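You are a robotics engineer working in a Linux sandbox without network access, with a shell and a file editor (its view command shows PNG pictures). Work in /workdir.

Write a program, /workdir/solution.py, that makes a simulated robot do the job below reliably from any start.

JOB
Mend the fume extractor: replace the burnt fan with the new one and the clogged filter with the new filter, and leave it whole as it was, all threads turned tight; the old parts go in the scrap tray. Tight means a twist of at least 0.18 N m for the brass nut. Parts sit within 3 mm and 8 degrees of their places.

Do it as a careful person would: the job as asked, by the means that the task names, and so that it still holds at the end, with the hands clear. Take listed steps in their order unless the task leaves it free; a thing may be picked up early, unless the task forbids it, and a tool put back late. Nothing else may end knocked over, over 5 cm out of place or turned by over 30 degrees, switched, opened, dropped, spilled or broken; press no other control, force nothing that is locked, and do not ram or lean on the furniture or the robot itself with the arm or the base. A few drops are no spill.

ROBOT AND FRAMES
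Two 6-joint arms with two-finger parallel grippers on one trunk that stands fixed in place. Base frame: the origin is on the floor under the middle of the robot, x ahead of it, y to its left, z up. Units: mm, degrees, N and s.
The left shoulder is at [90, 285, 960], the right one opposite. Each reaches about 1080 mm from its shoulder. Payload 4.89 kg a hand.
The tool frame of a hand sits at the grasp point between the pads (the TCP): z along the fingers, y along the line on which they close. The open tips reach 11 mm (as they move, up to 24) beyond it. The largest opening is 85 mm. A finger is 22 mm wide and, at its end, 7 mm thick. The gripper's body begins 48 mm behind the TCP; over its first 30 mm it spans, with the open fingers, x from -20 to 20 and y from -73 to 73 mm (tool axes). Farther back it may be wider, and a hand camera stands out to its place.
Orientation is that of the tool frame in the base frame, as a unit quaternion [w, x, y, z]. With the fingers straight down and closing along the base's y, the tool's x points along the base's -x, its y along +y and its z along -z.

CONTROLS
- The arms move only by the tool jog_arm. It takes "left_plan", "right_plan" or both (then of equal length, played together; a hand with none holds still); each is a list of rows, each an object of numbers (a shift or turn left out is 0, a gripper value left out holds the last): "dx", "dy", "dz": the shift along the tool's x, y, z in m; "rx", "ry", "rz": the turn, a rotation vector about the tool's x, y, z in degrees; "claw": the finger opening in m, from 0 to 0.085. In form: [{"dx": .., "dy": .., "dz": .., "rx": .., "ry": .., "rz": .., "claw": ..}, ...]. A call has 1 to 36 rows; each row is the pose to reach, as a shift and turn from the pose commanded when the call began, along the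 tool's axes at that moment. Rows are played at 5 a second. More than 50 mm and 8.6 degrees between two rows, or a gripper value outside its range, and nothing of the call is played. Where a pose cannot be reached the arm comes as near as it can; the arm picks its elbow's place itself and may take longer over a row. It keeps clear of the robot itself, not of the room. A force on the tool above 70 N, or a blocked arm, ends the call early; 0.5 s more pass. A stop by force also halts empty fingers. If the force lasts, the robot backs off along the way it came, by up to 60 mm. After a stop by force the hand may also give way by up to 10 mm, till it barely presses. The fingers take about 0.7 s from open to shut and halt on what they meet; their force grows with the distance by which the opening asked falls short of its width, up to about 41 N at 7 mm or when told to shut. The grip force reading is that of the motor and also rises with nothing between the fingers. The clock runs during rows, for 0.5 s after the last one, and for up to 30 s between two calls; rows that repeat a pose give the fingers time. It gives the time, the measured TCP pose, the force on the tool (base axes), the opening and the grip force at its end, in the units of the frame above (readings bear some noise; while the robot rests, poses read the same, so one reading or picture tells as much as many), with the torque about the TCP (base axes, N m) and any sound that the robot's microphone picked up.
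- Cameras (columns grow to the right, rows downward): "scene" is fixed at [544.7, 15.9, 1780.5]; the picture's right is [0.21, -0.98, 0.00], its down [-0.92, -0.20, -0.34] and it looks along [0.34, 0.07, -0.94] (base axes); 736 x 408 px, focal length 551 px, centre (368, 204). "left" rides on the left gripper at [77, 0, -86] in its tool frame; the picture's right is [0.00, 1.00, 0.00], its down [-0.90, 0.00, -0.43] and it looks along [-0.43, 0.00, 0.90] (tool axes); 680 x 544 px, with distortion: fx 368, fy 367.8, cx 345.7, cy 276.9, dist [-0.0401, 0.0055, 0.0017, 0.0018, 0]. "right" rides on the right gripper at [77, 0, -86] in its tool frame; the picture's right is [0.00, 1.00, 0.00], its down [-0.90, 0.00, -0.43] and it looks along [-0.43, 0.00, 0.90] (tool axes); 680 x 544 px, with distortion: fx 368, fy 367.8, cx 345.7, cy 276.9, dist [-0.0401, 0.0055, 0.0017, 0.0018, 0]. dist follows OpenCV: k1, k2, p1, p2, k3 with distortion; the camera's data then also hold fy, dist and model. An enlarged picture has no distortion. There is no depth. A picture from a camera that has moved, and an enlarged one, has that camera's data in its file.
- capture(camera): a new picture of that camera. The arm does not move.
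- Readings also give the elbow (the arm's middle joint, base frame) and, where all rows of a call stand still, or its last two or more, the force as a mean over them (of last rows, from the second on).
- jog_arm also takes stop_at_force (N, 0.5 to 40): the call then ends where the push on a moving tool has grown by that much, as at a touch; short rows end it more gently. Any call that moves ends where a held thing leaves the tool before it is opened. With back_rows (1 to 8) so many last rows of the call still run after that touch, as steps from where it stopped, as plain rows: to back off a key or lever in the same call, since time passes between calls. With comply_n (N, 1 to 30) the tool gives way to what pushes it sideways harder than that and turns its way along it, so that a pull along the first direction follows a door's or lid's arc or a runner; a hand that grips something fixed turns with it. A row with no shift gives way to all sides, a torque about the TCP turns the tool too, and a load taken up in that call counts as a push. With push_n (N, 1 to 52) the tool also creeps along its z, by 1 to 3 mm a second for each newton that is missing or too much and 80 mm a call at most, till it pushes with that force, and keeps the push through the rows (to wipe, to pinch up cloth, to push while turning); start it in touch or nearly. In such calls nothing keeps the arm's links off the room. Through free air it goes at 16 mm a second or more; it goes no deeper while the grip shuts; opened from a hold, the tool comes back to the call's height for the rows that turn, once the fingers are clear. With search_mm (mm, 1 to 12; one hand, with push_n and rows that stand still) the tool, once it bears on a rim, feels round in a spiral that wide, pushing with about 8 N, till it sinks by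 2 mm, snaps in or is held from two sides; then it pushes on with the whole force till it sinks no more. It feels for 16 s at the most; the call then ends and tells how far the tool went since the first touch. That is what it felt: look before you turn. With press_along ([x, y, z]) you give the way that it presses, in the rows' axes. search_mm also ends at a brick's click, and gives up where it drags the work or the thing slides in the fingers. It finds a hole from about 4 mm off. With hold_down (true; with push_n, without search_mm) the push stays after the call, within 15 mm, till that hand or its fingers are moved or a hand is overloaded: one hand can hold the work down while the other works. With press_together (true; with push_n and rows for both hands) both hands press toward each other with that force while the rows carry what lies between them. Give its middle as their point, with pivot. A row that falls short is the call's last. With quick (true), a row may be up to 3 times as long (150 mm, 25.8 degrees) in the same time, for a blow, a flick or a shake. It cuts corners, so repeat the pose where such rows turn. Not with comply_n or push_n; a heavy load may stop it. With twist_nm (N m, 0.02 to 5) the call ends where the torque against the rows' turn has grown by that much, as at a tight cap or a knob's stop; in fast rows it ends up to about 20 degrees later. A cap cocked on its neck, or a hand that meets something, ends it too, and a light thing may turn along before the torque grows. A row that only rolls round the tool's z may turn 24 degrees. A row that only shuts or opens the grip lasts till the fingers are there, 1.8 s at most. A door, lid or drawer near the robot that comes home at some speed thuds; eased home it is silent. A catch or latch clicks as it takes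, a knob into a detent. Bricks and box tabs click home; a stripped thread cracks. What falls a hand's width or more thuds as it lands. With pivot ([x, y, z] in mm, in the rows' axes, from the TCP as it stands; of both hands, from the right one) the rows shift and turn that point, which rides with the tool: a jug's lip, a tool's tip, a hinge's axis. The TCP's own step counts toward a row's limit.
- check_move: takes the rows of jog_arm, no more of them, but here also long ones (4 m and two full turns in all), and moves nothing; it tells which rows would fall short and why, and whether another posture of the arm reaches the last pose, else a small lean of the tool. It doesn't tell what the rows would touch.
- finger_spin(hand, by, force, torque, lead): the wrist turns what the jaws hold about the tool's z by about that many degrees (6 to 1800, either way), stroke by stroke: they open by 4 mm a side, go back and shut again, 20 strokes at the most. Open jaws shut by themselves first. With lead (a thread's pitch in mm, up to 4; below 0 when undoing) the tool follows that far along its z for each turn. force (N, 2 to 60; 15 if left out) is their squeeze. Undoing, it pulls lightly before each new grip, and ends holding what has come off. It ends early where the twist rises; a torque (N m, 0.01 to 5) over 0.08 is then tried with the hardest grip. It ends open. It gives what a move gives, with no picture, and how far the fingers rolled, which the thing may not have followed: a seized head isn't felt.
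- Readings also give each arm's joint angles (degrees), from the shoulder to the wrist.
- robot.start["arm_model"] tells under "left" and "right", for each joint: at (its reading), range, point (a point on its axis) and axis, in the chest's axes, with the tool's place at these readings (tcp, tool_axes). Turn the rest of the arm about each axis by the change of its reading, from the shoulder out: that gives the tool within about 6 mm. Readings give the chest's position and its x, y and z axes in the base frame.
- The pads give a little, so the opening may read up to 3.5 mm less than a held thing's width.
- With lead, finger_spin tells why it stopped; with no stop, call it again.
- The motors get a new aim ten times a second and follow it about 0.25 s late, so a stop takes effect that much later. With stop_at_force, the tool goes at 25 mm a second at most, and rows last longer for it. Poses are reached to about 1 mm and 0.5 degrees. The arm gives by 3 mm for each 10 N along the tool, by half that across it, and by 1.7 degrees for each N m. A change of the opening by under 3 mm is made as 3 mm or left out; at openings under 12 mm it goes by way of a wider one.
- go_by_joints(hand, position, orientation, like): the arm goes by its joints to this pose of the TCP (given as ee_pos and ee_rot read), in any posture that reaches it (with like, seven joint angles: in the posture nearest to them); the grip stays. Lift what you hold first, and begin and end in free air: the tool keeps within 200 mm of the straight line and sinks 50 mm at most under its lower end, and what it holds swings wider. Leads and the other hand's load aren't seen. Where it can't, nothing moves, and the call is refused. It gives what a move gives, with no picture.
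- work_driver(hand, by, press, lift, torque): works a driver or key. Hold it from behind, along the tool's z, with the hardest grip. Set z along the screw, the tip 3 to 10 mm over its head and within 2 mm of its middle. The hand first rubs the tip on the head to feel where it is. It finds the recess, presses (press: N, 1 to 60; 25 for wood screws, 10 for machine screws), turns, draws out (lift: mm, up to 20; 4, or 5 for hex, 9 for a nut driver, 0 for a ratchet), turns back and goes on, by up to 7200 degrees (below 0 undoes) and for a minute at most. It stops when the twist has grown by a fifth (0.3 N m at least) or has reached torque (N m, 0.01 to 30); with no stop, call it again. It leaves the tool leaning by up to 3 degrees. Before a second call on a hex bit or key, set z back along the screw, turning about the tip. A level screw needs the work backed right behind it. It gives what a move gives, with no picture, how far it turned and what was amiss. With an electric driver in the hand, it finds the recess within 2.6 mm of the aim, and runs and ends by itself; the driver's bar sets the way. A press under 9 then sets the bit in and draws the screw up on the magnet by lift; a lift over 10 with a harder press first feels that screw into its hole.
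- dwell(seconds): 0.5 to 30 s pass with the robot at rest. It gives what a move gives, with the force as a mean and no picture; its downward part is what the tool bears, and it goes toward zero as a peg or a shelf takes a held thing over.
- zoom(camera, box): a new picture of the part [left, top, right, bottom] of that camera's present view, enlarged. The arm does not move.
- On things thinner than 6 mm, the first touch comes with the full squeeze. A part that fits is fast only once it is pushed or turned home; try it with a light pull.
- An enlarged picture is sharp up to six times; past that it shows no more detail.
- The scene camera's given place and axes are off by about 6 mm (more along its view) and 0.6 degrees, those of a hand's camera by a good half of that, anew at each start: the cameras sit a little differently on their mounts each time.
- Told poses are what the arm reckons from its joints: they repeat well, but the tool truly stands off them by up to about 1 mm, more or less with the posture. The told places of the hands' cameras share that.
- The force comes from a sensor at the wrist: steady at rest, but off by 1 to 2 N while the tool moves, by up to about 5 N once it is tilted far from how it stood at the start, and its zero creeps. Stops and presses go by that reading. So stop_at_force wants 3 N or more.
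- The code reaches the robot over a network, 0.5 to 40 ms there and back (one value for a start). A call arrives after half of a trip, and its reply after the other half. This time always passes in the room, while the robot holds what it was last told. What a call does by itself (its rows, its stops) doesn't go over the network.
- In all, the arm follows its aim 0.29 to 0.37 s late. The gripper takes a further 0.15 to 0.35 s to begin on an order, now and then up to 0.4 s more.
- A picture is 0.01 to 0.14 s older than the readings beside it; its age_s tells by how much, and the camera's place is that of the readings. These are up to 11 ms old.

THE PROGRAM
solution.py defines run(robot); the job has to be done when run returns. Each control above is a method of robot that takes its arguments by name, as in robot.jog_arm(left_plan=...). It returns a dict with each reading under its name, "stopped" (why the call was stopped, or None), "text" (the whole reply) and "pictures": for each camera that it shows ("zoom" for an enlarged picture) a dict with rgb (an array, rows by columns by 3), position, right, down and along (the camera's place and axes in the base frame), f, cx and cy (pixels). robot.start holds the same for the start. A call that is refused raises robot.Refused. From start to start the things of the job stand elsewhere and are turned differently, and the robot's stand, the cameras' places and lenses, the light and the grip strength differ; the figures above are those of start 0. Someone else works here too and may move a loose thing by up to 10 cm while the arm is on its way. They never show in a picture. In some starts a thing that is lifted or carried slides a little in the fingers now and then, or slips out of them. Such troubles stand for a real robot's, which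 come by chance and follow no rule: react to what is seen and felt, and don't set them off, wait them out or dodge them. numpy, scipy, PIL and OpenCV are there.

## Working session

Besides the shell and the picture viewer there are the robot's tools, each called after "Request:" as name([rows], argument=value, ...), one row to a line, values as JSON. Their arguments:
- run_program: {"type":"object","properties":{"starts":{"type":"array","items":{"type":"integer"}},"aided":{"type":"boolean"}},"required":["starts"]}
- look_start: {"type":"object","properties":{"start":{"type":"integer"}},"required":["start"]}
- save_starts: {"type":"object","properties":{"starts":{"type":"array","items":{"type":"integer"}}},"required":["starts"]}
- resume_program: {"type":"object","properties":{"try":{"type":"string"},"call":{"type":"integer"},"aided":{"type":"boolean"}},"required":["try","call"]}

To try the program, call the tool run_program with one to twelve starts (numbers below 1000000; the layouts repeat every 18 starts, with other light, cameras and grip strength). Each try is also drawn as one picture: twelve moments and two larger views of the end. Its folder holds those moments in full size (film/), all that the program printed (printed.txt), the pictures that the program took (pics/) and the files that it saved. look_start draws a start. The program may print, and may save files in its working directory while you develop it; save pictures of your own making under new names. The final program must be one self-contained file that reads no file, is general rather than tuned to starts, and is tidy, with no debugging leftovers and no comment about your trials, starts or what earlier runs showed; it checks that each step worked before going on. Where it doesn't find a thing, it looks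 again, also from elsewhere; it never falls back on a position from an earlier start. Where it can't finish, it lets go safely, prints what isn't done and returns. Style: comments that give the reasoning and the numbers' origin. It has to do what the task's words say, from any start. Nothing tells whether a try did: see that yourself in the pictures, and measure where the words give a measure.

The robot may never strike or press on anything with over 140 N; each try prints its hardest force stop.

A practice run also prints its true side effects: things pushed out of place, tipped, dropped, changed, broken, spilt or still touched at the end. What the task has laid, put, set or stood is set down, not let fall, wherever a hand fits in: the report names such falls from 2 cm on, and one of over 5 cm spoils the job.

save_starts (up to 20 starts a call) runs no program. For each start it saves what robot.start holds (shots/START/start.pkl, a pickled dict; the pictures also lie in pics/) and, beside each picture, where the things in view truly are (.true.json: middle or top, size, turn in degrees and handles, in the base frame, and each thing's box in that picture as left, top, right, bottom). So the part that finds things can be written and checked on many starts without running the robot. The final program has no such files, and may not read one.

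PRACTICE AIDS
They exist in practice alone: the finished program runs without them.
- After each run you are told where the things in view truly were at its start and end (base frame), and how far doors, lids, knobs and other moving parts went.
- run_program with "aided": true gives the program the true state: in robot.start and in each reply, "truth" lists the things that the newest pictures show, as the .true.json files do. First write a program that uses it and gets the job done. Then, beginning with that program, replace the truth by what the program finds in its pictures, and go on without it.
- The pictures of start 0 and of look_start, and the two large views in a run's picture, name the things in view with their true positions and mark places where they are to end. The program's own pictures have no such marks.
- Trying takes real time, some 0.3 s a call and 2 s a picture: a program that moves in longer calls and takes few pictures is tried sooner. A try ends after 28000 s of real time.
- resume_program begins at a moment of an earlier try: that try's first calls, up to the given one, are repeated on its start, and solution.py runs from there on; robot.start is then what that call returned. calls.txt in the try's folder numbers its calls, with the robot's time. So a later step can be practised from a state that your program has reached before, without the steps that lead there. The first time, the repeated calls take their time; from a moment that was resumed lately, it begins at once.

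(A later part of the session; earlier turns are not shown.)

Request:
run_program(starts=[5])

```text
start 5: the program crashed; ended at 0 s after 0 calls; force stops 0; side effects: none; picture: runs/017_start5/film.png
truly, at the start (base frame, mm): new fan middle [616.0, 80.0, 772.0], turned 22.0 degrees; fan duct middle [717.0, 0.0, 825.0], turned -90.0 degrees; new filter middle [613.0, 246.0, 770.0], turned 124.0 degrees; intake grille middle [717.0, 0.0, 853.0], turned -90.0 degrees; brass nut middle [717.0, 45.0, 866.0], turned -90.0 degrees; brass nut middle [717.0, -45.0, 866.0], turned -90.0 degrees; burnt fan middle [717.0, 0.0, 808.0], turned -90.0 degrees; clogged filter middle [717.0, 0.0, 840.0], turned -90.0 degrees; scrap top [737.0, -270.0, 766.0], turned -90.0 degrees; blue press top middle [681.0, -493.0, 850.0], turned to 0.0 degrees (shut 0.0, open 20.0); extractor case middle [717.0, 0.0, 816.0], turned -90.0 degrees; gel bottle cap middle [681.0, -493.0, 836.0], turned 154.0 degrees; project board middle [682.0, 0.0, 756.0], turned -90.0 degrees; scrap tray middle [737.0, -270.0, 774.0], turned -90.0 degrees
truly, at the end (base frame, mm): new fan middle [616.0, 80.0, 772.0], turned 22.0 degrees; fan duct middle [717.0, 0.0, 825.0], turned -90.0 degrees; new filter middle [613.0, 246.0, 770.0], turned 124.0 degrees; intake grille middle [717.0, 0.0, 853.0], turned -90.0 degrees; brass nut middle [717.0, 45.0, 866.0], turned -90.0 degrees; brass nut middle [717.0, -45.0, 866.0], turned -90.0 degrees; burnt fan middle [717.0, 0.0, 808.0], turned -90.0 degrees; clogged filter middle [717.0, 0.0, 840.0], turned -90.0 degrees; scrap top [737.0, -270.0, 766.0], turned -90.0 degrees; blue press top middle [681.0, -493.0, 850.0], turned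 to 0.0 degrees (shut 0.0, open 20.0); extractor case middle [717.0, 0.0, 816.0], turned -90.0 degrees; gel bottle cap middle [681.0, -493.0, 836.0], turned 154.0 degrees; project board middle [682.0, 0.0, 756.0], turned -90.0 degrees; scrap tray middle [737.0, -270.0, 774.0], turned -90.0 degrees
truly, parts that move: blue press top turns from 0 (shut) to 20 (open) degrees: 0 at the start, 0 to 0 on the way, 0 at the end
Traceback (most recent call last):
  File "solution.py", line 1599, in run
    job = Job(robot)
  File "solution.py", line 1310, in __init__
    self.bench = Bench(robot)
                 ~~~~~^^^^^^^
  File "solution.py", line 839, in __init__
    self.arms = [Arm(robot, side) for side in ("left", "right")]
                 ~~~^^^^^^^^^^^^^
  File "solution.py", line 668, in __init__
    self.take(robot.start)
    ~~~~~~~~~^^^^^^^^^^^^^
  File "solution.py", line 1637, in take
    log('%.0fs'%reply['t'],self.side[0],[n for n in names if n not in('play','go')][0],self.T[:3,3],'w',self.opening,'F',reply[self.side+'_contact_force'],self.stop[:60],[e[:170] for e in extra if e[:30] not in self.stop] or '')
    ~~~^^^^^^^^^^^^^^^^^^^^^^^^^^^^^^^^^^^^^^^^^^^^^^^^^^^^^^^^^^^^^^^^^^^^^^^^^^^^^^^^^^^^^^^^^^^^^^^^^^^^^^^^^^^^^^^^^^^^^^^^^^^^^^^^^^^^^^^^^^^^^^^^^^^^^^^^^^^^^^^^^^^^^^^^^^^^^^^^^^^^^^^^^^^^^^^^^^^^^^^^^^^^^^^^^^^^^^^^^^^^^
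  File "solution.py", line 1611, in log
    def log(*a): print(*a,file=LOG,flush=True)
                 ~~~~~^^^^^^^^^^^^^^^^^^^^^^^^
TypeError: print() got an unexpected keyword argument 'file'
```

```bash
cd /workdir && ls && cat build.sh && cat dbg.py && wc -l src/*.py && cat src/00_head.py src/10_frames.py src/20_shapes.py
```

```text
base.py
build.sh
dbg.py
dev.py
exp_cal.py
exp_db.py
exp_survey.py
fitdims.py
mounts.pkl
pics
psheet.py
runs
sheet.py
shots
solution.py
src
start0
t1.py
t2.py
t3.py
t4.py
t5.py
view
#!/bin/bash
# build.sh [extra files...]: concatenates src/*.py (+ extras) into solution.py
cd /workdir; cat src/*.py "$@" > solution.py; python -m pyflakes solution.py 2>/dev/null | head; python -c "import ast;ast.parse(open('/workdir/solution.py').read())"; wc -l solution.py


# ---- development only ----
import pickle, time, sys
np.set_printoptions(precision=1, suppress=True, linewidth=200)
LOG=open('log.txt','w')
def log(*a): print(*a,file=LOG,flush=True)
def brief(T): return 'None' if T is None else '%s y%.1f t%.1f'%(T[:3,3],yaw_of(T),tilt_of(T))
_search=search; _n=[0]
def search(shape,poses,views,ways=FREE):
    fit=_search(shape,poses,views,ways); _n[0]+=1
    who=sys._getframe(1).f_code.co_name
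    log('   #%d'%_n[0],who,shape.colour,int(shape.size[0]),brief(fit.T),'s%.2f n%d c%.2f'%fit[1:],'' if good(fit) else 'BAD','| from',poses[0,:3,3])
    ims=[]
    for v in views:
        im=v.image.astype('u1').copy(); im[v.hidden>0]=im[v.hidden>0]*0.7
        if fit.T is not None:
            m=match_edges(shape,fit.T,v,.4); uv=v.project(apply(fit.T,m.points)); ok=m.found&(np.abs(misses([m],fit.T))<max(0.3,.6/v.scale_at(fit.T[:3,3])))
            for p,o in zip(uv,ok): cv2.circle(im,(int(p[0]*16),int(p[1]*16)),12,(0,255,0) if o else (255,0,0),-1,cv2.LINE_AA,4)
        ims.append(im)
    cv2.imwrite('s%03d.jpg'%_n[0],np.hstack(ims)[...,::-1])
    if not good(fit) and who!='spot':
        vs=[dict(v.__dict__,image=v.image.astype('u1'),hidden=v.hidden.astype('u1'),cache={}) for v in views]
        pickle.dump((shape.colour,shape.size,poses[:600],vs,ways),open('s%03d.pkl'%_n[0],'wb'))
    return fit
_take=Arm.take
def take(self,reply):
    _take(self,reply)
    extra=[l for l in reply['text'].split('\n') if not l.startswith(('t:','left_','right_','chest')) and 'joints allow' not in l]
    f=sys._getframe(1); names=[]
    while f and len(names)<4: names.append(f.f_code.co_name); f=f.f_back
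    if reply['stopped'] or extra and 'picture' not in str(extra) or 'travel' not in names:
        log('%.0fs'%reply['t'],self.side[0],[n for n in names if n not in('play','go')][0],self.T[:3,3],'w',self.opening,'F',reply[self.side+'_contact_force'],self.stop[:60],[e[:170] for e in extra if e[:30] not in self.stop] or '')
Arm.take=take
_solve=solve_mount
def solve_mount(mount,parts,sightings):
    r=_solve(mount,parts,sightings); log('mount',r[0][:3,3]-mount[:3,3],brief(r[1]),'%.2f'%r[2],len(sightings)); return r
_print=print
def print(*a): _print(*a); log('!!!!!',*a)
_bg=Planner.best_grasp
def best_grasp(self,thing,goals):
    t0=time.time(); p=_bg(self,thing,goals)
    log('  plan',thing.name,'cost %.1f'%p.cost,p.arm and p.arm.side,p.opening,p.arm and 'lean %.0f'%angle((thing.T@p.grasp)[:3,2],-Z),'%.1fs'%(time.time()-t0)); return p
Planner.best_grasp=best_grasp
_fo=Job.fit_on
def fit_on(self,arm,goal):
    _fo(self,arm,goal); log('  off seat',np.round(self.off_seat(arm.held),2))
Job.fit_on=fit_on
   12 src/00_head.py
   85 src/10_frames.py
  174 src/20_shapes.py
  353 src/30_sight.py
  180 src/40_arm.py
  330 src/50_bench.py
  163 src/60_plan.py
  307 src/70_job.py
 1604 total
"""Mend the fume extractor."""

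import collections
import copy
import functools
import itertools

import cv2
import numpy as np
from scipy.spatial.transform import Rotation


# ----------------------------------------------------------------------------
# Frames. A pose is a 4 x 4 matrix, in mm.
# ----------------------------------------------------------------------------

X, Y, Z = np.eye(3)
inv = np.linalg.inv
norm = np.linalg.norm


def unit(v):
    return v / (norm(v, axis=-1, keepdims=True) + 1e-12)


def pose(position=(0, 0, 0), turn=(0, 0, 0)):
    """A pose from a position and a rotation vector in degrees."""
    T = np.eye(4)
    T[:3, :3] = Rotation.from_rotvec(turn, degrees=True).as_matrix()
    T[:3, 3] = position
    return T


def apply(T, points):
    return np.asarray(points, float) @ T[:3, :3].T + T[:3, 3]


def shifted(T, by):
    return pose(by) @ T


def at_height(T, z):
    return shifted(T, (z - T[2, 3]) * Z)


def turn_of(T):
    return Rotation.from_matrix(T[:3, :3]).as_rotvec(degrees=True)


def yaw_of(T):
    return np.degrees(np.arctan2(T[1, 0], T[0, 0]))


def angle(a, b):
    return np.degrees(np.arccos(np.clip(unit(a) @ unit(b), -1, 1)))


def tilt_of(T):
    return angle(T[:3, 2], Z)


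def swing(a, b):
    """The shortest rotation vector that takes direction a to b."""
    return unit(np.cross(a, b)) * angle(a, b)


def levelled(T):
    return pose(T[:3, 3], yaw_of(T) * Z)


def distance(A, B):
    return norm(A[:3, 3] - B[:3, 3])


def wrap(degrees, period=360):
    return (degrees + period / 2) % period - period / 2


def pointing_down(position, yaw=0, lean=0):
    """Tool pose with the fingers down. At yaw 0 they close along y and the camera
    is on the robot's side; lean tips the hand away from its camera's side."""
    return pose(position, yaw * Z) @ pose(turn=180 * Y) @ pose(turn=lean * Y)


def box_points(low, high, step):
    """Points over the surface of a box."""
    axes = [np.linspace(a, b, int(np.ceil((b - a) / step)) + 1) for a, b in zip(low, high)]
    grid = np.stack(np.meshgrid(*axes), -1).reshape(-1, 3)
    return grid[(np.isclose(grid, low) | np.isclose(grid, high)).any(1)]


def box_distance(points, low, high):
    """Distance of points from a box, negative inside it."""
    beyond = np.maximum(np.subtract(low, points), np.subtract(points, high))
    return norm(np.maximum(beyond, 0), axis=-1) + np.minimum(beyond.max(-1), 0)


# ----------------------------------------------------------------------------
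# The things of the job, as lists of edges. Outer sizes are those of the parts;
# holes, windows and roundings were measured in enlarged pictures.
# ----------------------------------------------------------------------------

class Shape:
    """Points along a thing's edges, in a frame at its middle with x along its length.

    Each has the edge's direction and the normals of the two faces that meet there.
    A mark (hole, window, label) lies in one face and shows when that face does; an
    outer edge shows as the outline, when just one of its faces does."""

    def __init__(self, size, colour, turns, two_faced=False):
        self.size, self.half = np.array(size, float), np.array(size) / 2
        self.colour, self.two_faced = colour, two_faced
        self.turns = [pose(turn=360 * k / turns * Z) for k in range(turns)]     # that leave it the same
        self.solids = [(-self.half, self.half)]
        self.reach = norm(self.half)
        self.corners = box_points(-self.half, self.half, 999)
        self.points, self.along, self.face_a, self.face_b, self.skin, self.skin_face = np.zeros((6, 0, 3))
        self.rounding, self.skin_colour = np.zeros(0), np.zeros(0, str)

    def add(self, points, along, face_a, face_b=None, rounding=0.0):
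        new = points, along, face_a, face_a if face_b is None else face_b
        for name, value in zip(("points", "along", "face_a", "face_b"), new):
            setattr(self, name, np.vstack([getattr(self, name), np.broadcast_to(value, points.shape)]))
        self.rounding = np.append(self.rounding, np.full(len(points), rounding))

    def line(self, a, b, *faces, step=3.0, rounding=0.0):
        count = max(2, int(norm(b - a) / step))
        share = (np.arange(count)[:, None] + 0.5) / count
        self.add(a + share * (b - a), unit(b - a), *faces, rounding=rounding)

    def circle(self, centre, diameter, face, count=16, outer=False, rounding=0.0):
        turn = 2 * np.pi * (np.arange(count)[:, None] + 0.5) / count
        out = np.cos(turn) * X + np.sin(turn) * Y
        self.add(centre + out * (diameter / 2 - rounding), np.cross(Z, out), face,
                 out if outer else None, rounding)

    def window(self, z, length, width, face, corner=1):
        for side in (-1, 1):
            for across, run in ((X * length, Y * (width - 2 * corner)), (Y * width, X * (length - 2 * corner))):
                middle = side * across / 2 + z * Z
                self.line(middle - run / 2, middle + run / 2, face)

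    def box(self, rounding, step=3.0):
        """The twelve rounded edges of the thing's bounding box."""
        inner = self.half - rounding
        for run, a, b in ((X, Y, Z), (Y, Z, X), (Z, X, Y)):
            for sa, sb in itertools.product((-1, 1), repeat=2):
                middle, end = (sa * a + sb * b) * inner, run * (inner - rounding)
                self.line(middle - end, middle + end, sa * a, sb * b, step=step, rounding=rounding)

    def paint(self, points, face, colour=None):
        """Spots where the thing's colour shows, or another."""
        points = np.array(points, float)
        self.skin = np.vstack([self.skin, points])
        self.skin_face = np.vstack([self.skin_face, np.broadcast_to(face, points.shape)])
        self.skin_colour = np.append(self.skin_colour, [colour or self.colour] * len(points))

    def paint_sides(self, colour=None):
        for side in (-1, 1):
            for face, run in ((X, Y), (Y, X)):
                self.paint([(side * face + s * run) * self.half for s in (-0.6, 0, 0.6)], side * face, colour)

    def paint_ring(self, z, radius, face, colour=None):
        turn = np.radians(np.arange(0, 360, 30) + 10)[:, None]
        self.paint(radius * (np.cos(turn) * X + np.sin(turn) * Y) + z * Z, face, colour)

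    def alike(self, T, other):
        """Of the poses that look like T, the one turned most like other."""
        flips = [np.eye(4), pose(turn=180 * X)][:1 + self.two_faced]
        return min((T @ flip @ turn for flip in flips for turn in self.turns),
                   key=lambda S: norm(S[:3, :3] - other[:3, :3]) + 2 * norm(S[:3, 2] - other[:3, 2]))

    def seen_from(self, eye, some=slice(None)):
        """Which edge points show from eye (own frame; or many eyes, n x 1 x 3)."""
        to_eye = unit(eye - self.points[some])
        a, b = (to_eye * self.face_a[some]).sum(-1), (to_eye * self.face_b[some]).sum(-1)
        mark = (self.face_a == self.face_b).all(-1)[some]
        return np.where(mark, a > 0.25, a * b < 0)

    def outline_points(self, eye):
        """The edge points, moved round their roundings to where the sight grazes them."""
        out = unit(np.cross(self.along, eye - self.points))
        out *= np.sign((out * (self.face_a + self.face_b)).sum(-1, keepdims=True))
        return self.points + out * self.rounding[:, None]


# The studs stand 45 mm to each side of the case's middle and end 91 mm over it;
# the two pins for the fan end 26 mm over it.
STUD_SPAN, STUD_TOP, PIN_TOP = 45.0, 91.0, 26.0


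def plate_shape(thickness, colour, bore=None):
    """Duct, filters and grille: 112 x 56 mm with two holes and a bore or a window,
    alike from both sides."""
    shape = Shape((112, 56, thickness), colour, 2, two_faced=True)
    shape.box(2.0, step=4)
    shape.paint_sides()
    for side in (-1, 1):
        z = side * thickness / 2
        for end in (-1, 1):
            shape.circle(end * STUD_SPAN * X + z * Z, 7.2, side * Z)
            shape.paint([(end * x, y, z) for x in (37, 45, 53) for y in (-24, -18, 18, 24)], side * Z)
        shape.paint([(x, y, z) for x in (-24, -8, 8, 24) for y in (-25.5, 25.5)], side * Z)
        if bore:
            shape.circle(z * Z, bore, side * Z, count=48)
        else:
            shape.window(z, 65.7, 45.7, side * Z)
    return shape


def fan_shape(blades, frame):
    """50 x 50 x 20 mm with four corner holes, open on top and shut below."""
    shape = Shape((50, 50, 20), blades, 4)
    shape.box(2.0)
    for side, x, y in itertools.product((-1, 1), repeat=3):
        shape.circle(np.array([20 * x, 20 * y, 10 * side]), 4.2, side * Z, count=12)
    shape.circle(10 * Z, 46, Z, count=40)
    shape.circle(9.2 * Z, 18.1, Z, count=24)
    shape.paint_ring(6, 15, Z)
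    shape.paint_ring(-10, 15, -Z, frame)
    shape.paint_sides(frame)
    return shape


def nut_shape():
    """A knurled head, 26 mm across and 9 mm high, on a hub of 6 mm."""
    shape = Shape((26, 26, 15), "yellow", 12)
    shape.circle(7.5 * Z, 6.4, Z, count=24)
    shape.circle(-7.5 * Z, 6.4, -Z, count=24)
    shape.circle(-7.5 * Z, 13, -Z, count=24)
    shape.circle(6.1 * Z, 26, Z, count=48, outer=True, rounding=1.4)
    shape.circle(-1.0 * Z, 26, -Z, count=48, outer=True, rounding=1.4)
    shape.paint_ring(7.5, 8, Z)
    shape.paint_ring(-1.5, 10, -Z)
    return shape


def top_shape(grille, nut):
    """The grille with both nuts on it, less the edges that they cover."""
    shape = Shape(grille.size, grille.colour, 2)
    for part, offset in [(grille, 0 * X)] + [(nut, np.array([x, 0, 12.5])) for x in (-STUD_SPAN, STUD_SPAN)]:
        keep = (np.hypot(np.abs(part.points[:, 0]) - STUD_SPAN, part.points[:, 1]) > 19) & (part.face_a[:, 2] >= 0)
        keep |= (part is grille) & (np.abs(part.points[:, 1]) > 22)
        shape.add(part.points[keep] + offset, part.along[keep], part.face_a[keep], part.face_b[keep], part.rounding[keep])
        top = part.skin_face[:, 2] > 0
        shape.paint(part.skin[top] + offset, Z, part.colour)
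    return shape


def case_shape():
    """160 x 96 x 36 mm; white on grey looks 0.3 mm larger."""
    shape = Shape((160.3, 96.3, 36), "white", 2)
    shape.box(4.5)
    shape.paint([(x, y, 18) for x in (-70, 70) for y in (-38, -19, 0, 19, 38)], Z)
    shape.paint([(x, y, 18) for x in (-45, -15, 15, 45) for y in (-40, 40)], Z)
    shape.solids += [((x - 3, -3, 18), (x + 3, 3, STUD_TOP)) for x in (-STUD_SPAN, STUD_SPAN)]
    return shape


def tray_shape():
    """210 x 110 x 24 mm, with walls of 3 mm and a floor of 4 mm. Only its rim is sharp."""
    shape = Shape((210, 110, 24), "red", 2)
    shape.window(11, 210, 110, Z, corner=8)
    shape.paint([(x, y, 12) for x in (-80, -40, 0, 40, 80) for y in (-35, 0, 35)], Z)
    shape.solids = [(-shape.half, (105, 55, -8))]
    for side in (-1, 1):
        shape.solids += [((103 * side - 2, -55, -12), (103 * side + 2, 55, 12)),
                         ((-105, 53 * side - 2, -12), (105, 53 * side + 2, 12))]
    return shape
```

```bash
cd /workdir && cat src/30_sight.py
```

```text
# ----------------------------------------------------------------------------
# Seeing: a shape's edges are laid over pictures and moved till they match.
# ----------------------------------------------------------------------------

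def pick_pixels(image, uv):
    """Bilinear samples of an image at pixel places of any array shape."""
    flat = np.nan_to_num(uv.reshape(-1, 2)).astype(np.float32)
    padded = np.pad(flat, ((0, -len(flat) % 1024), (0, 0))).reshape(-1, 1024, 2)
    values = cv2.remap(image, padded, None, cv2.INTER_LINEAR, borderMode=cv2.BORDER_REPLICATE)
    return values.reshape((-1,) + image.shape[2:])[:len(flat)].reshape(uv.shape[:-1] + image.shape[2:])


def camera_pose(picture):
    T = np.eye(4)
    axes = np.array([picture[k] for k in ("right", "down", "along")]).T
    T[:3, :3], T[:3, 3] = Rotation.from_matrix(axes).as_matrix(), picture["position"]
    return T


class View:
    """One picture. Its camera stands at carrier @ mount; hidden marks what fingers cover."""

    def __init__(self, picture, carrier, mount):
        self.carrier, self.mount = carrier, mount
        self.image = picture["rgb"].astype(np.float32)
        self.focal = np.array([picture["f"], picture.get("fy", picture["f"])])
        self.centre = np.array([picture["cx"], picture["cy"]])
        self.lens = np.array(picture.get("dist", np.zeros(5)), float)
        self.size = np.array(self.image.shape[1::-1])
        self.hidden = np.zeros(self.image.shape[:2], np.float32)
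        self.cache = {}

    @property
    def T(self):
        return self.carrier @ self.mount

    def from_tool(self):
        """This view in the frame of the tool that carries the camera."""
        view = copy.copy(self)
        view.carrier = np.eye(4)
        return view

    def mounted(self, mount):
        view = copy.copy(self)
        view.mount = mount
        return view

    def pixels(self, local):
        """Pixel places of points in the camera's frame (OpenCV's lens model)."""
        xy = np.clip(local[..., :2] / np.maximum(local[..., 2:], 1.0), -1.6, 1.6)
        x, y, r2 = xy[..., 0], xy[..., 1], (xy ** 2).sum(-1)
        k1, k2, p1, p2, k3 = self.lens
        radial = 1 + r2 * (k1 + r2 * (k2 + r2 * k3))
        bent = np.stack([x * radial + 2 * p1 * x * y + p2 * (r2 + 2 * x * x),
                         y * radial + 2 * p2 * x * y + p1 * (r2 + 2 * y * y)], -1)
        return bent * self.focal + self.centre

    def project(self, points):
        return self.pixels(apply(inv(self.T), points))

    def rays(self, uv):
        """Directions of sight through pixels; the slight distortion is left out."""
        return np.column_stack([(uv - self.centre) / self.focal, np.ones(len(uv))]) @ self.T[:3, :3].T

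    def shows(self, uv):
        inside = ((uv > 3) & (uv < self.size - 4)).all(-1)
        return inside & (pick_pixels(self.hidden, uv) < 0.5)

    def scale_at(self, point):
        """Pixels to the mm at a point."""
        return self.focal[0] / max(apply(inv(self.T), point)[2], 30.0)

    def covering(self, solids):
        """This view with convex solids (each a list of corners) marked as hiding."""
        view = copy.copy(self)
        view.hidden = self.hidden.copy()
        for corners in solids:
            hull = cv2.convexHull(np.round(self.project(corners)).astype(np.int32))
            cv2.fillConvexPoly(view.hidden, hull, 1.0)
        return view

    def past(self, shape, T, others):
        """This view with those of the other (shape, pose) masked that stand before a shape at T."""
        solids = []
        for other, place in others:
            corners, eye = apply(inv(place) @ T, shape.corners), apply(inv(place), self.T[:3, 3])
            # The other's face that parts the two; from the shape's side of it, it hides nothing.
            gaps = np.concatenate([corners.min(0) - other.half, -corners.max(0) - other.half])
            if np.concatenate([eye - other.half, -eye - other.half])[gaps.argmax()] < 0:
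                solids.append(apply(place, other.corners))
        return self.covering([s for s in solids if apply(inv(self.T), s)[:, 2].min() > 20])

    def smooth(self):
        if "smooth" not in self.cache:
            self.cache["smooth"] = cv2.GaussianBlur(self.image, (0, 0), 0.8)
        return self.cache["smooth"]

    def colour(self, name):
        """Where the picture has a colour of COLOURS, as a map of 0 to 1."""
        if "hsv" not in self.cache:
            hsv = cv2.cvtColor(self.smooth() / 255, cv2.COLOR_RGB2HSV)
            # The mat makes up most of what is grey, so it gives the measure of brightness.
            grey = hsv[(hsv[..., 1] < 0.3) & (self.hidden < 0.5), 2]
            hsv[..., 2] /= max(np.percentile(grey, 40), 0.05) if len(grey) else 0.3
            self.cache["hsv"] = hsv
        if name not in self.cache:
            hue, saturation, value = np.moveaxis(self.cache["hsv"], -1, 0)
            (h0, h1), (s0, s1), (v0, v1) = COLOURS[name]
            mask = ((hue - h0) % 360 <= h1 - h0) & (saturation >= s0) & (saturation <= s1) & (value >= v0) & (value <= v1)
            self.cache[name] = mask.astype(np.float32)
        return self.cache[name]

    def edge_field(self, spread):
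        """Thin edges as doubled-angle direction vectors, smeared over spread pixels.

        A point on an edge reads about 1 along the edge's normal and -1 across it,
        so clutter of all directions cancels."""
        spread = round(max(spread, 0.8), 1)
        if "edges" not in self.cache:
            image = cv2.GaussianBlur(self.image, (0, 0), 1.1)
            light = image.mean(-1, keepdims=True) + DARK
            gx, gy = (cv2.Sobel(image, cv2.CV_32F, *d, scale=1 / 8) / light for d in ((1, 0), (0, 1)))
            field = np.dstack([(gx * gx - gy * gy).mean(-1), 2 * (gx * gy).mean(-1)])
            strength = np.sqrt(norm(field, axis=-1))
            thin = cv2.Canny((gx * 2000).astype(np.int16), (gy * 2000).astype(np.int16), 20, 30, L2gradient=True)
            weight = (thin > 0) * np.clip(strength / 0.035, 0, 1)
            self.cache["edges"] = (unit(field) * weight[..., None]).astype(np.float32)
        if self.cache.get("spread") != spread:
            self.cache.update(spread=spread, field=cv2.GaussianBlur(self.cache["edges"], (0, 0), spread) * (2.5 * spread))
        return self.cache["field"]


# Ranges of hue, saturation and brightness (the mat's is 1), wide enough for any colour cast.
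COLOURS = {
    "teal": ((160, 203), (0.3, 1), (0.25, 9)),
    "blue": ((203, 232), (0.45, 1), (0.25, 9)),
    "yellow": ((34, 62), (0.52, 1), (0.4, 9)),
    "red": ((-15, 12), (0.45, 1), (0.4, 9)),
    "tan": ((22, 55), (0.15, 0.55), (0.5, 9)),
    "brown": ((-5, 36), (0.25, 1), (0, 1.1)),
    "white": ((0, 360), (0, 0.24), (1.2, 99)),
    "grey": ((0, 360), (0, 0.36), (0.5, 1.6)),
    "black": ((0, 360), (0, 0.6), (0, 0.7)),
}
DARK = 25.0     # added to the brightness in contrasts, so that grain in the dark counts little
Match = collections.namedtuple("Match", "view points normals targets found")


def match_edges(shape, T, view, within):
    """For each edge point in view, the best edge within so many mm along its normal."""
    eye = apply(inv(T), view.T[:3, 3])
    points = shape.outline_points(eye)
    uv = view.project(apply(T, points))
    keep = shape.seen_from(eye) & view.shows(uv)
    points, uv = points[keep], uv[keep]
    if not keep.any():
        return Match(view, points, uv, uv, np.zeros(0, bool))
    along = unit(view.project(apply(T, points + 0.1 * shape.along[keep])) - uv)
    normals = along[:, ::-1] * (1, -1)
    span = max(2.0, within * view.scale_at(T[:3, 3]))
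    steps = np.arange(-np.ceil(span) - 1, np.ceil(span) + 1.1, 0.5)
    line = uv[:, None] + steps[:, None] * normals[:, None]
    profile = np.mean([pick_pixels(view.smooth(), line + s * along[:, None]) for s in (-1, 0, 1)], 0)
    slope = norm(profile[:, 2:] - profile[:, :-2], axis=-1) / np.sqrt(3)
    contrast = (slope / (profile[:, 1:-1].mean(-1) + DARK))[:, 1:-1]
    before, here, after, offsets = slope[:, :-2], slope[:, 1:-1], slope[:, 2:], steps[2:-2]
    peak = (here >= before) & (here > after) & (contrast > 0.012)
    merit = peak * np.sqrt(np.minimum(contrast, 0.15)) * np.exp(-(offsets / span) ** 2)
    best = np.arange(len(uv)), merit.argmax(1)
    bend = np.minimum(before[best] - 2 * here[best] + after[best], -1e-6)
    offset = offsets[best[1]] + 0.25 * np.clip((before[best] - after[best]) / bend, -1, 1)
    return Match(view, points, normals, uv + offset[:, None] * normals, peak[best])


def misses(matches, T, mount=None):
    """How far each matched edge point is off its edge in the picture, in mm."""
    off = []
    for m in matches:
        camera = m.view.T if mount is None else m.view.carrier @ mount
        uv = m.view.pixels(apply(inv(camera) @ T, m.points))
        off.append(((uv - m.targets) * m.normals).sum(-1) / m.view.scale_at(T[:3, 3]))
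    return np.concatenate(off)


def robust_step(residuals, x, leeway, found, tolerance):
    """Gauss-Newton with Tukey's weights; leeway is how far each unknown may stray from 0.

    Neighbouring edge points err alike, so each counts as if good to 1 mm only."""
    prior = 1 / np.square(leeway)
    for _ in range(3):
        r = residuals(x)
        J = np.stack([(residuals(x + 0.01 * e) - r) / 0.01 for e in np.eye(len(x))], 1)
        weight = found * np.maximum(1 - (r / tolerance) ** 2, 0) ** 2
        x = x - np.linalg.solve(J.T @ (weight[:, None] * J) + np.diag(prior), J.T @ (weight * r) + prior * x)
    return x


def nudged(T, x):
    """T shifted by x[:3] and turned about its own middle by x[3:], in the base's axes.
    Takes stacks of either as well."""
    x = np.asarray(x, float)
    out = np.array(np.broadcast_to(T, np.broadcast_shapes(T.shape, x.shape[:-1] + (4, 4))))
    out[..., :3, :3] = Rotation.from_rotvec(x[..., 3:6], degrees=True).as_matrix() @ T[..., :3, :3]
    out[..., :3, 3] += x[..., :3]
    return out


# Which ways a pose is open: shifts along x, y, z and turns about them.
FREE = np.ones(6)
UPRIGHT = np.array([1, 1, 1, 1e-3, 1e-3, 1])
LEVEL = np.array([1, 1, 1e-3, 1e-3, 1e-3, 1])
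Fit = collections.namedtuple("Fit", "T share count colour")
NO_FIT = Fit(None, 0.0, 0, 0.0)


def good(fit):
    """A right pose matches 70 to 95 % of its edges, chance ones under half."""
    return fit.share > 0.55 and fit.count > 40 and fit.colour > 0.4


def refine(shape, start, views, ways=FREE, reaches=(2.0, 1.4, 1.0, 0.7, 0.5, 0.4)):
    """Pull a nearly right pose onto the edges. share: how much of the shape then matches."""
    x = np.zeros(6)
    pixel = max(1 / view.scale_at(start[:3, 3]) for view in views)
    for reach in reaches:
        matches = [match_edges(shape, nudged(start, x), view, reach) for view in views]
        found = np.concatenate([m.found for m in matches])
        if found.sum() < 20:
            return NO_FIT
        x = robust_step(lambda x: misses(matches, nudged(start, x)), x, 5 * ways, found, max(reach, 1.2 * pixel))
    T = nudged(start, x)
    close = found & (np.abs(misses(matches, T)) < max(0.3, 0.6 * pixel))
    return Fit(T, close.mean(), int(close.sum()), max(colour_scores(shape, T[None], view)[0] for view in views))


def in_camera(view, poses, *vectors):
    """Eyes in the frames of a stack of poses, and (points, directions...) in the camera's frame."""
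    local = (inv(view.T) @ poses).astype(np.float32)
    turned = [v.astype(np.float32) @ local[:, :3, :3].transpose(0, 2, 1) for v in vectors]
    turned[0] += local[:, None, :3, 3]
    return (-local[:, None, :3, 3] @ local[:, :3, :3], *turned)


def colour_scores(shape, poses, view):
    """For each pose, the share of the shape's spots that have their colour."""
    eyes, points = in_camera(view, poses, shape.skin)
    uv = view.pixels(points)
    facing = np.maximum((unit(eyes - shape.skin) * shape.skin_face).sum(-1), 0)
    weight = facing * view.shows(uv)
    right = sum((shape.skin_colour == name) * pick_pixels(view.colour(name), uv) for name in set(shape.skin_colour))
    return (right * weight).sum(1) / np.maximum(weight.sum(1), 0.4 * facing.sum(1) + 1e-6)


def edge_scores(shape, poses, view, spread, stride):
    """For each pose, how well every stride-th edge point lies on an edge, within spread pixels."""
    some = slice(None, None, stride)
    eyes, points, along = in_camera(view, poses, shape.points[some], shape.along[some])
    uv = view.pixels(points)
    dx, dy = np.moveaxis(unit(along[..., :2] * points[..., 2:] - points[..., :2] * along[..., 2:]), -1, 0)
    field = pick_pixels(view.edge_field(spread), uv)
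    response = np.clip(field[..., 0] * (dy * dy - dx * dx) - field[..., 1] * 2 * dx * dy, -0.2, 1)
    facing = shape.seen_from(eyes, some)
    seen = facing & view.shows(uv)
    return (response * seen).sum(1) / np.maximum(seen.sum(1), 0.6 * facing.sum(1) + 1)


def search(shape, poses, views, ways=FREE):
    """The best fit that grows out of a stack of rough poses.

    The best of them are shaken at random, ever less, on ever sharper edges."""
    rng = np.random.default_rng(len(poses))
    middle = np.median(poses[:, :3, 3], axis=0)
    ways = ways * np.repeat([1, 70 / shape.reach], 3)

    def merits(poses, blur, stride):
        return sum(edge_scores(shape, poses, view, blur * view.scale_at(middle), stride)
                   + 0.5 * colour_scores(shape, poses, view) for view in views)

    coarse = min(3.5, shape.reach / 9)
    for blur, keep, stride in ((coarse, 120, 5), (0.7 * coarse, 50, 3), (0.45 * coarse, 20, 3), (0.25 * coarse, 8, 2)):
        merit = merits(poses, blur, stride)
        best = np.argsort(-merit)[:keep]
        poses, merit = poses[best], merit[best]
        for _ in range(8):
            tries = 240 // len(poses)
            steps = rng.normal(size=(tries * len(poses), 6)) * (rng.random((tries * len(poses), 6)) < 0.5)
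            new = nudged(np.tile(poses, (tries, 1, 1)), steps * ways * blur)
            # Depth shows least, so it gets larger steps of its own, along the line of sight.
            sight = unit(new[:, :3, 3] - views[0].T[:3, 3])
            new[:, :3, 3] += sight * rng.normal(size=(len(new), 1)) * 1.5 * blur * ways[2]
            gain = merits(new, blur, stride).reshape(tries, -1)
            pick, each = gain.argmax(0), np.arange(len(poses))
            better = gain[pick, each] > merit
            poses[better] = new.reshape(tries, -1, 4, 4)[pick, each][better]
            merit = np.maximum(merit, gain[pick, each])
    fits = [refine(shape, T, views, np.minimum(ways, 1)) for T in poses[np.argsort(-merit)[:4]]]
    return max(fits, key=lambda fit: fit.count * fit.share * (0.3 + fit.colour))


def scattered(T, shift, turn, ways=FREE, count=600):
    """T and random poses round it, by about shift mm and turn degrees."""
    steps = np.random.default_rng(count).normal(size=(count, 6)) * np.repeat([shift, turn], 3) * ways
    steps[0] = 0
    return nudged(T, steps)


def colour_seeds(shape, view, rests, middle, radius, count=6000):
    """Rough poses that put a spot of the shape on a pixel of its colour, near middle.

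    rests is a stack of poses that gives the heights and attitudes to choose from."""
    rng = np.random.default_rng(count)
    poses = nudged(rests[rng.integers(len(rests), size=count)], np.outer(rng.uniform(0, 360, count), np.eye(6)[5]))
    upward = poses[:, 2, :3] @ shape.skin_face.T + rng.random((count, len(shape.skin)))
    spot = upward.argmax(1)
    eye, found = view.T[:3, 3], []
    for name in set(shape.skin_colour):
        rows, columns = np.nonzero(cv2.erode(view.colour(name), np.ones((2, 2))) > view.hidden)
        rays = view.rays(np.stack([columns, rows], 1)[rng.permutation(len(rows))[:20000]])
        level = eye + rays * ((middle[2] - eye[2]) / np.minimum(rays[:, 2:], -0.05))
        rays = rays[norm(level - middle, axis=1) < radius + shape.reach]
        mine = shape.skin_colour[spot] == name
        if len(rays) and mine.any():
            rays, T = rays[rng.integers(len(rays), size=mine.sum())], poses[mine]
            lever = (T[:, :3, :3] @ shape.skin[spot[mine], :, None])[..., 0]
            T[:, :3, 3] = eye + rays * ((T[:, 2, 3] + lever[:, 2] - eye[2]) / rays[:, 2])[:, None] - lever
            found.append(T)
    return np.concatenate(found) if found else np.zeros((0, 4, 4))


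def solve_mount(mount, parts, sightings):
    """Where a hand's camera truly sits, from one thing seen out of several attitudes.

    parts lists the thing's (shape, pose in it), sightings each picture's (views of these
    parts, pose as seen in it). Only the true mount makes them agree. Returns it with the
    thing's pose and the share of edges that then match."""
    start = levelled(sightings[0][1])
    x, leeway = np.zeros(12), np.concatenate([[5, 5, 5, 0.5, 0.5, 0.5], 20 * UPRIGHT])
    matches = [[match_edges(shape, T @ place, views[k], 0.5) for views, T in sightings]
               for k, (shape, place) in enumerate(parts)]

    def residuals(x):
        return np.concatenate([misses(each, nudged(start, x[6:]) @ place, nudged(mount, x[:6]))
                               for each, (_, place) in zip(matches, parts)])

    for tolerance in (40, 4, 1.5, 1.0, 0.7, 0.5):
        if tolerance < 1.5:
            matches = [[match_edges(shape, nudged(start, x[6:]) @ place, m.view.mounted(nudged(mount, x[:6])), tolerance)
                        for m in each] for each, (shape, place) in zip(matches, parts)]
        found = np.concatenate([m.found for each in matches for m in each])
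        x = robust_step(residuals, x, leeway, found, tolerance)
    return nudged(mount, x[:6]), levelled(nudged(start, x[6:])), (found & (np.abs(residuals(x)) < 0.35)).mean()
```

```bash
cd /workdir && cat src/40_arm.py
```

```text
# ----------------------------------------------------------------------------
# An arm with its gripper and camera.
# ----------------------------------------------------------------------------

class Setback(Exception):
    """A step went wrong in a way that looking again and repeating it can mend."""


class GiveUp(Exception):
    """A step failed too often."""


def tip_of(opening):
    """How far the finger tips reach past the TCP. They swing on 57.5 mm links,
    from 11 mm when open to 24 mm when nearly shut."""
    return np.sqrt(57.5 ** 2 - (opening / 2 - 5.5) ** 2) - 33


def finger_boxes(opening):
    """Pad, finger back and knuckle of both fingers as (low, high) corners, tool frame."""
    tip, y = tip_of(opening), opening / 2
    one = [((-11, y, tip - 38), (11, y + 7.5, tip)),
           ((-8, y + 7, tip - 46), (8, y + 15, tip - 5)),
           ((-18, y + 4, -60), (18, y + 34, tip - 43))]
    return one + [((a[0], -b[1], a[2]), (b[0], -a[1], b[2])) for a, b in one]


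@functools.lru_cache(maxsize=None)
def hand_points(opening):
    """Points over the fingers, and over the gripper's body, the wrist and the camera."""
    rest = [((-20, -73, -100), (20, 73, -48)), ((-55, -40, -290), (45, 40, -83)), ((40, -18, -130), (100, 18, -80))]
    return np.vstack([box_points(*box, 6) for box in finger_boxes(opening)] + [box_points(*box, 16) for box in rest])


Posture = collections.namedtuple("Posture", "stretch roll")
FULL_STRETCH = 817.0    # upper arm and forearm in line, from the arm model
ROLL_LIMIT = 168.0      # the last joint ends at 175 degrees


class Arm:
    def __init__(self, robot, side):
        self.robot, self.side = robot, side
        self.shift = np.zeros(3)    # added to its readings so that both arms agree
        self.take(robot.start)
        self.aim = self.T       # jog rows count from the pose last commanded
        self.held = None
        model = robot.start["arm_model"][side]
        point, axis = np.array(model["point"]), np.array(model["axis"])
        self.base = robot.start["chest position"] + point[0]
        self.offset = (point[6] - point[0]) @ axis[1]
        self.mount = inv(self.T) @ camera_pose(robot.start["pictures"][side])
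        self.told_mount = self.mount

    def take(self, reply):
        """Keep this arm's readings from a reply."""
        w, x, y, z = reply[self.side + "_ee_rot"]
        self.T = pose(reply[self.side + "_ee_pos"] + self.shift, Rotation.from_quat([x, y, z, w]).as_rotvec(degrees=True))
        self.opening = reply[self.side + "_gripper_width"]
        self.reply, self.stop = reply, reply["stopped"] or ""

    def move_frame(self, by):
        self.shift, self.T, self.aim = self.shift + by, shifted(self.T, by), shifted(self.aim, by)

    def posture(self, T):
        """How far the arm is stretched and its last joint rolled at a tool pose.

        By the arm model the wrist lies 242 mm behind the TCP, a fixed offset beside
        the arm's plane and 100 mm from the forearm's end."""
        wrist = T[:3, 3] - 242 * T[:3, 2] - self.base
        heading = np.arctan2(wrist[1], wrist[0]) - np.arcsin(self.offset / max(norm(wrist[:2]), 140))
        across = np.array([-np.sin(heading), np.cos(heading), 0])
        forearm_end = wrist - self.offset * across - 100 * unit(np.cross(T[:3, 2], across))
        return Posture(norm(forearm_end), np.degrees(np.arctan2(across @ T[:3, 0], across @ T[:3, 1])))

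    def reaches(self, T, spare=6.0):
        stretch, roll = self.posture(T)
        return 330 < stretch < FULL_STRETCH - spare and abs(roll) < ROLL_LIMIT

    def eased(self, T, spare=5.0):
        """T, leant outward just enough to come within reach; a degree gains 4.5 mm."""
        outward = unit((T[:3, 3] - self.base) * (1, 1, 0))
        for _ in range(40):
            if self.posture(T).stretch < FULL_STRETCH - spare:
                break
            T = nudged(T, np.concatenate([np.zeros(3), 0.3 * np.cross(outward, Z)]))
        return T

    def between(self, A, B, step):
        """Poses on the straight way from A to B, rolling the way round that the wrist allows."""
        swings = [swing(-Z, T[:3, 2]) for T in (A, B)]
        yaws = [yaw_of(pose(turn=-s) @ T @ pose(turn=180 * Y)) for s, T in zip(swings, (A, B))]
        roll = self.posture(A).roll - self.posture(B).roll
        turn = roll + wrap(yaws[1] - yaws[0] - roll)
        # Rows may turn 8.6 degrees; the easing below makes the middle ones 1.3 times the mean.
        count = int(1.3 * max(distance(A, B) / step, (abs(turn) + norm(swings[1] - swings[0])) / 8)) + 1
        share = np.arange(1, count + 1) / count
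        share -= 0.3 * np.sin(2 * np.pi * share) / (2 * np.pi)
        return [pose((1 - s) * A[:3, 3] + s * B[:3, 3], (1 - s) * swings[0] + s * swings[1])
                @ pointing_down((0, 0, 0), yaws[0] + s * turn) for s in share]

    def play(self, poses, opening=None, **options):
        """One jog through poses. Tells whether it ran to its end."""
        rows = []
        for T in poses:
            step = inv(self.aim) @ T
            values = np.concatenate([step[:3, 3] / 1000, turn_of(step)]).tolist()
            rows.append(dict(zip(("dx", "dy", "dz", "rx", "ry", "rz"), values)))
            if opening is not None:
                rows[-1]["claw"] = min(opening, 85) / 1000
        self.take(self.robot.jog_arm(**{self.side + "_plan": rows}, **options))
        whole = not self.stop and "out of reach" not in self.reply["text"]
        self.aim = poses[-1] if whole and "push_n" not in options else self.T
        if self.held and ("left the tool" in self.stop or self.opening < self.held.shape.size[1] - 6):
            thing = self.let_go()
            thing.lost = True
            raise Setback(f"the {thing.name} slipped out of the fingers")
        return whole

    def hold(self, thing):
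        self.held = thing
        thing.rest_on(self)

    def let_go(self):
        thing, self.held = self.held, None
        thing.rest_on(None)
        return thing

    def go(self, *targets, step=40.0, opening=None, guard=None):
        """Move through targets; with guard (N), stop at a touch. Tells whether it arrived."""
        poses = [self.aim]
        for target in targets:
            poses += self.between(poses[-1], target, step)
        poses = poses[1:] + [poses[-1]] * 2
        options = {"stop_at_force": guard} if guard else {}
        # Twenty rows turn less than half a turn, so their rotation vectors stay unique.
        for first in range(0, len(poses), 20):
            if not self.play(poses[first:first + 20], opening, **options):
                if not guard:
                    raise Setback(f"the {self.side} arm did not arrive: {self.stop or 'out of reach'}")
                return False
        return True

    def creep(self, target, up, heights):
        """Come down to target in steps, learning by how much the arm misses its aim.

        Each move lands with a steady bias and 0.25 mm of scatter, so each corrects a
        part. Returns the aim that gives target, or None after a touch."""
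        aim = target
        for height in heights:
            if not self.go(shifted(aim, height * up), step=5, guard=5):
                return None
            miss = shifted(target, height * up)[:3, 3] - self.T[:3, 3]
            aim = shifted(aim, 0.55 * np.clip(miss, -1.5, 1.5))
        return aim

    def grip(self, opening):
        self.play([self.aim] * 2, opening)

    def spin(self, **options):
        """Turn what is between the fingers. Returns the reply's text."""
        self.take(self.robot.finger_spin(hand=self.side, **options))
        self.aim = self.T
        return self.reply["text"]

    def look(self):
        """A picture from the hand, with the fingers masked."""
        picture = self.robot.capture(camera=self.side)["pictures"][self.side]
        # The camera's told axes have one more decimal than the tool's quaternion.
        tool = camera_pose(picture) @ inv(self.told_mount)
        tool[:3, 3] = self.T[:3, 3]
        fingers = [box_points(np.subtract(low, 1.5), np.add(high, 1.5), 999) for low, high in finger_boxes(self.opening)]
        return View(picture, tool, self.mount).covering([apply(tool, corners) for corners in fingers])

    def viewpoint(self, point, turn, away):
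        """The tool pose, turned like turn, that has point in the clear part of its
        picture, 12 degrees off the camera's axis on the side away from the fingers."""
        seen = apply(self.mount, away * np.array([0, -0.21, 0.98]))
        return shifted(turn, point - apply(turn, seen))
```

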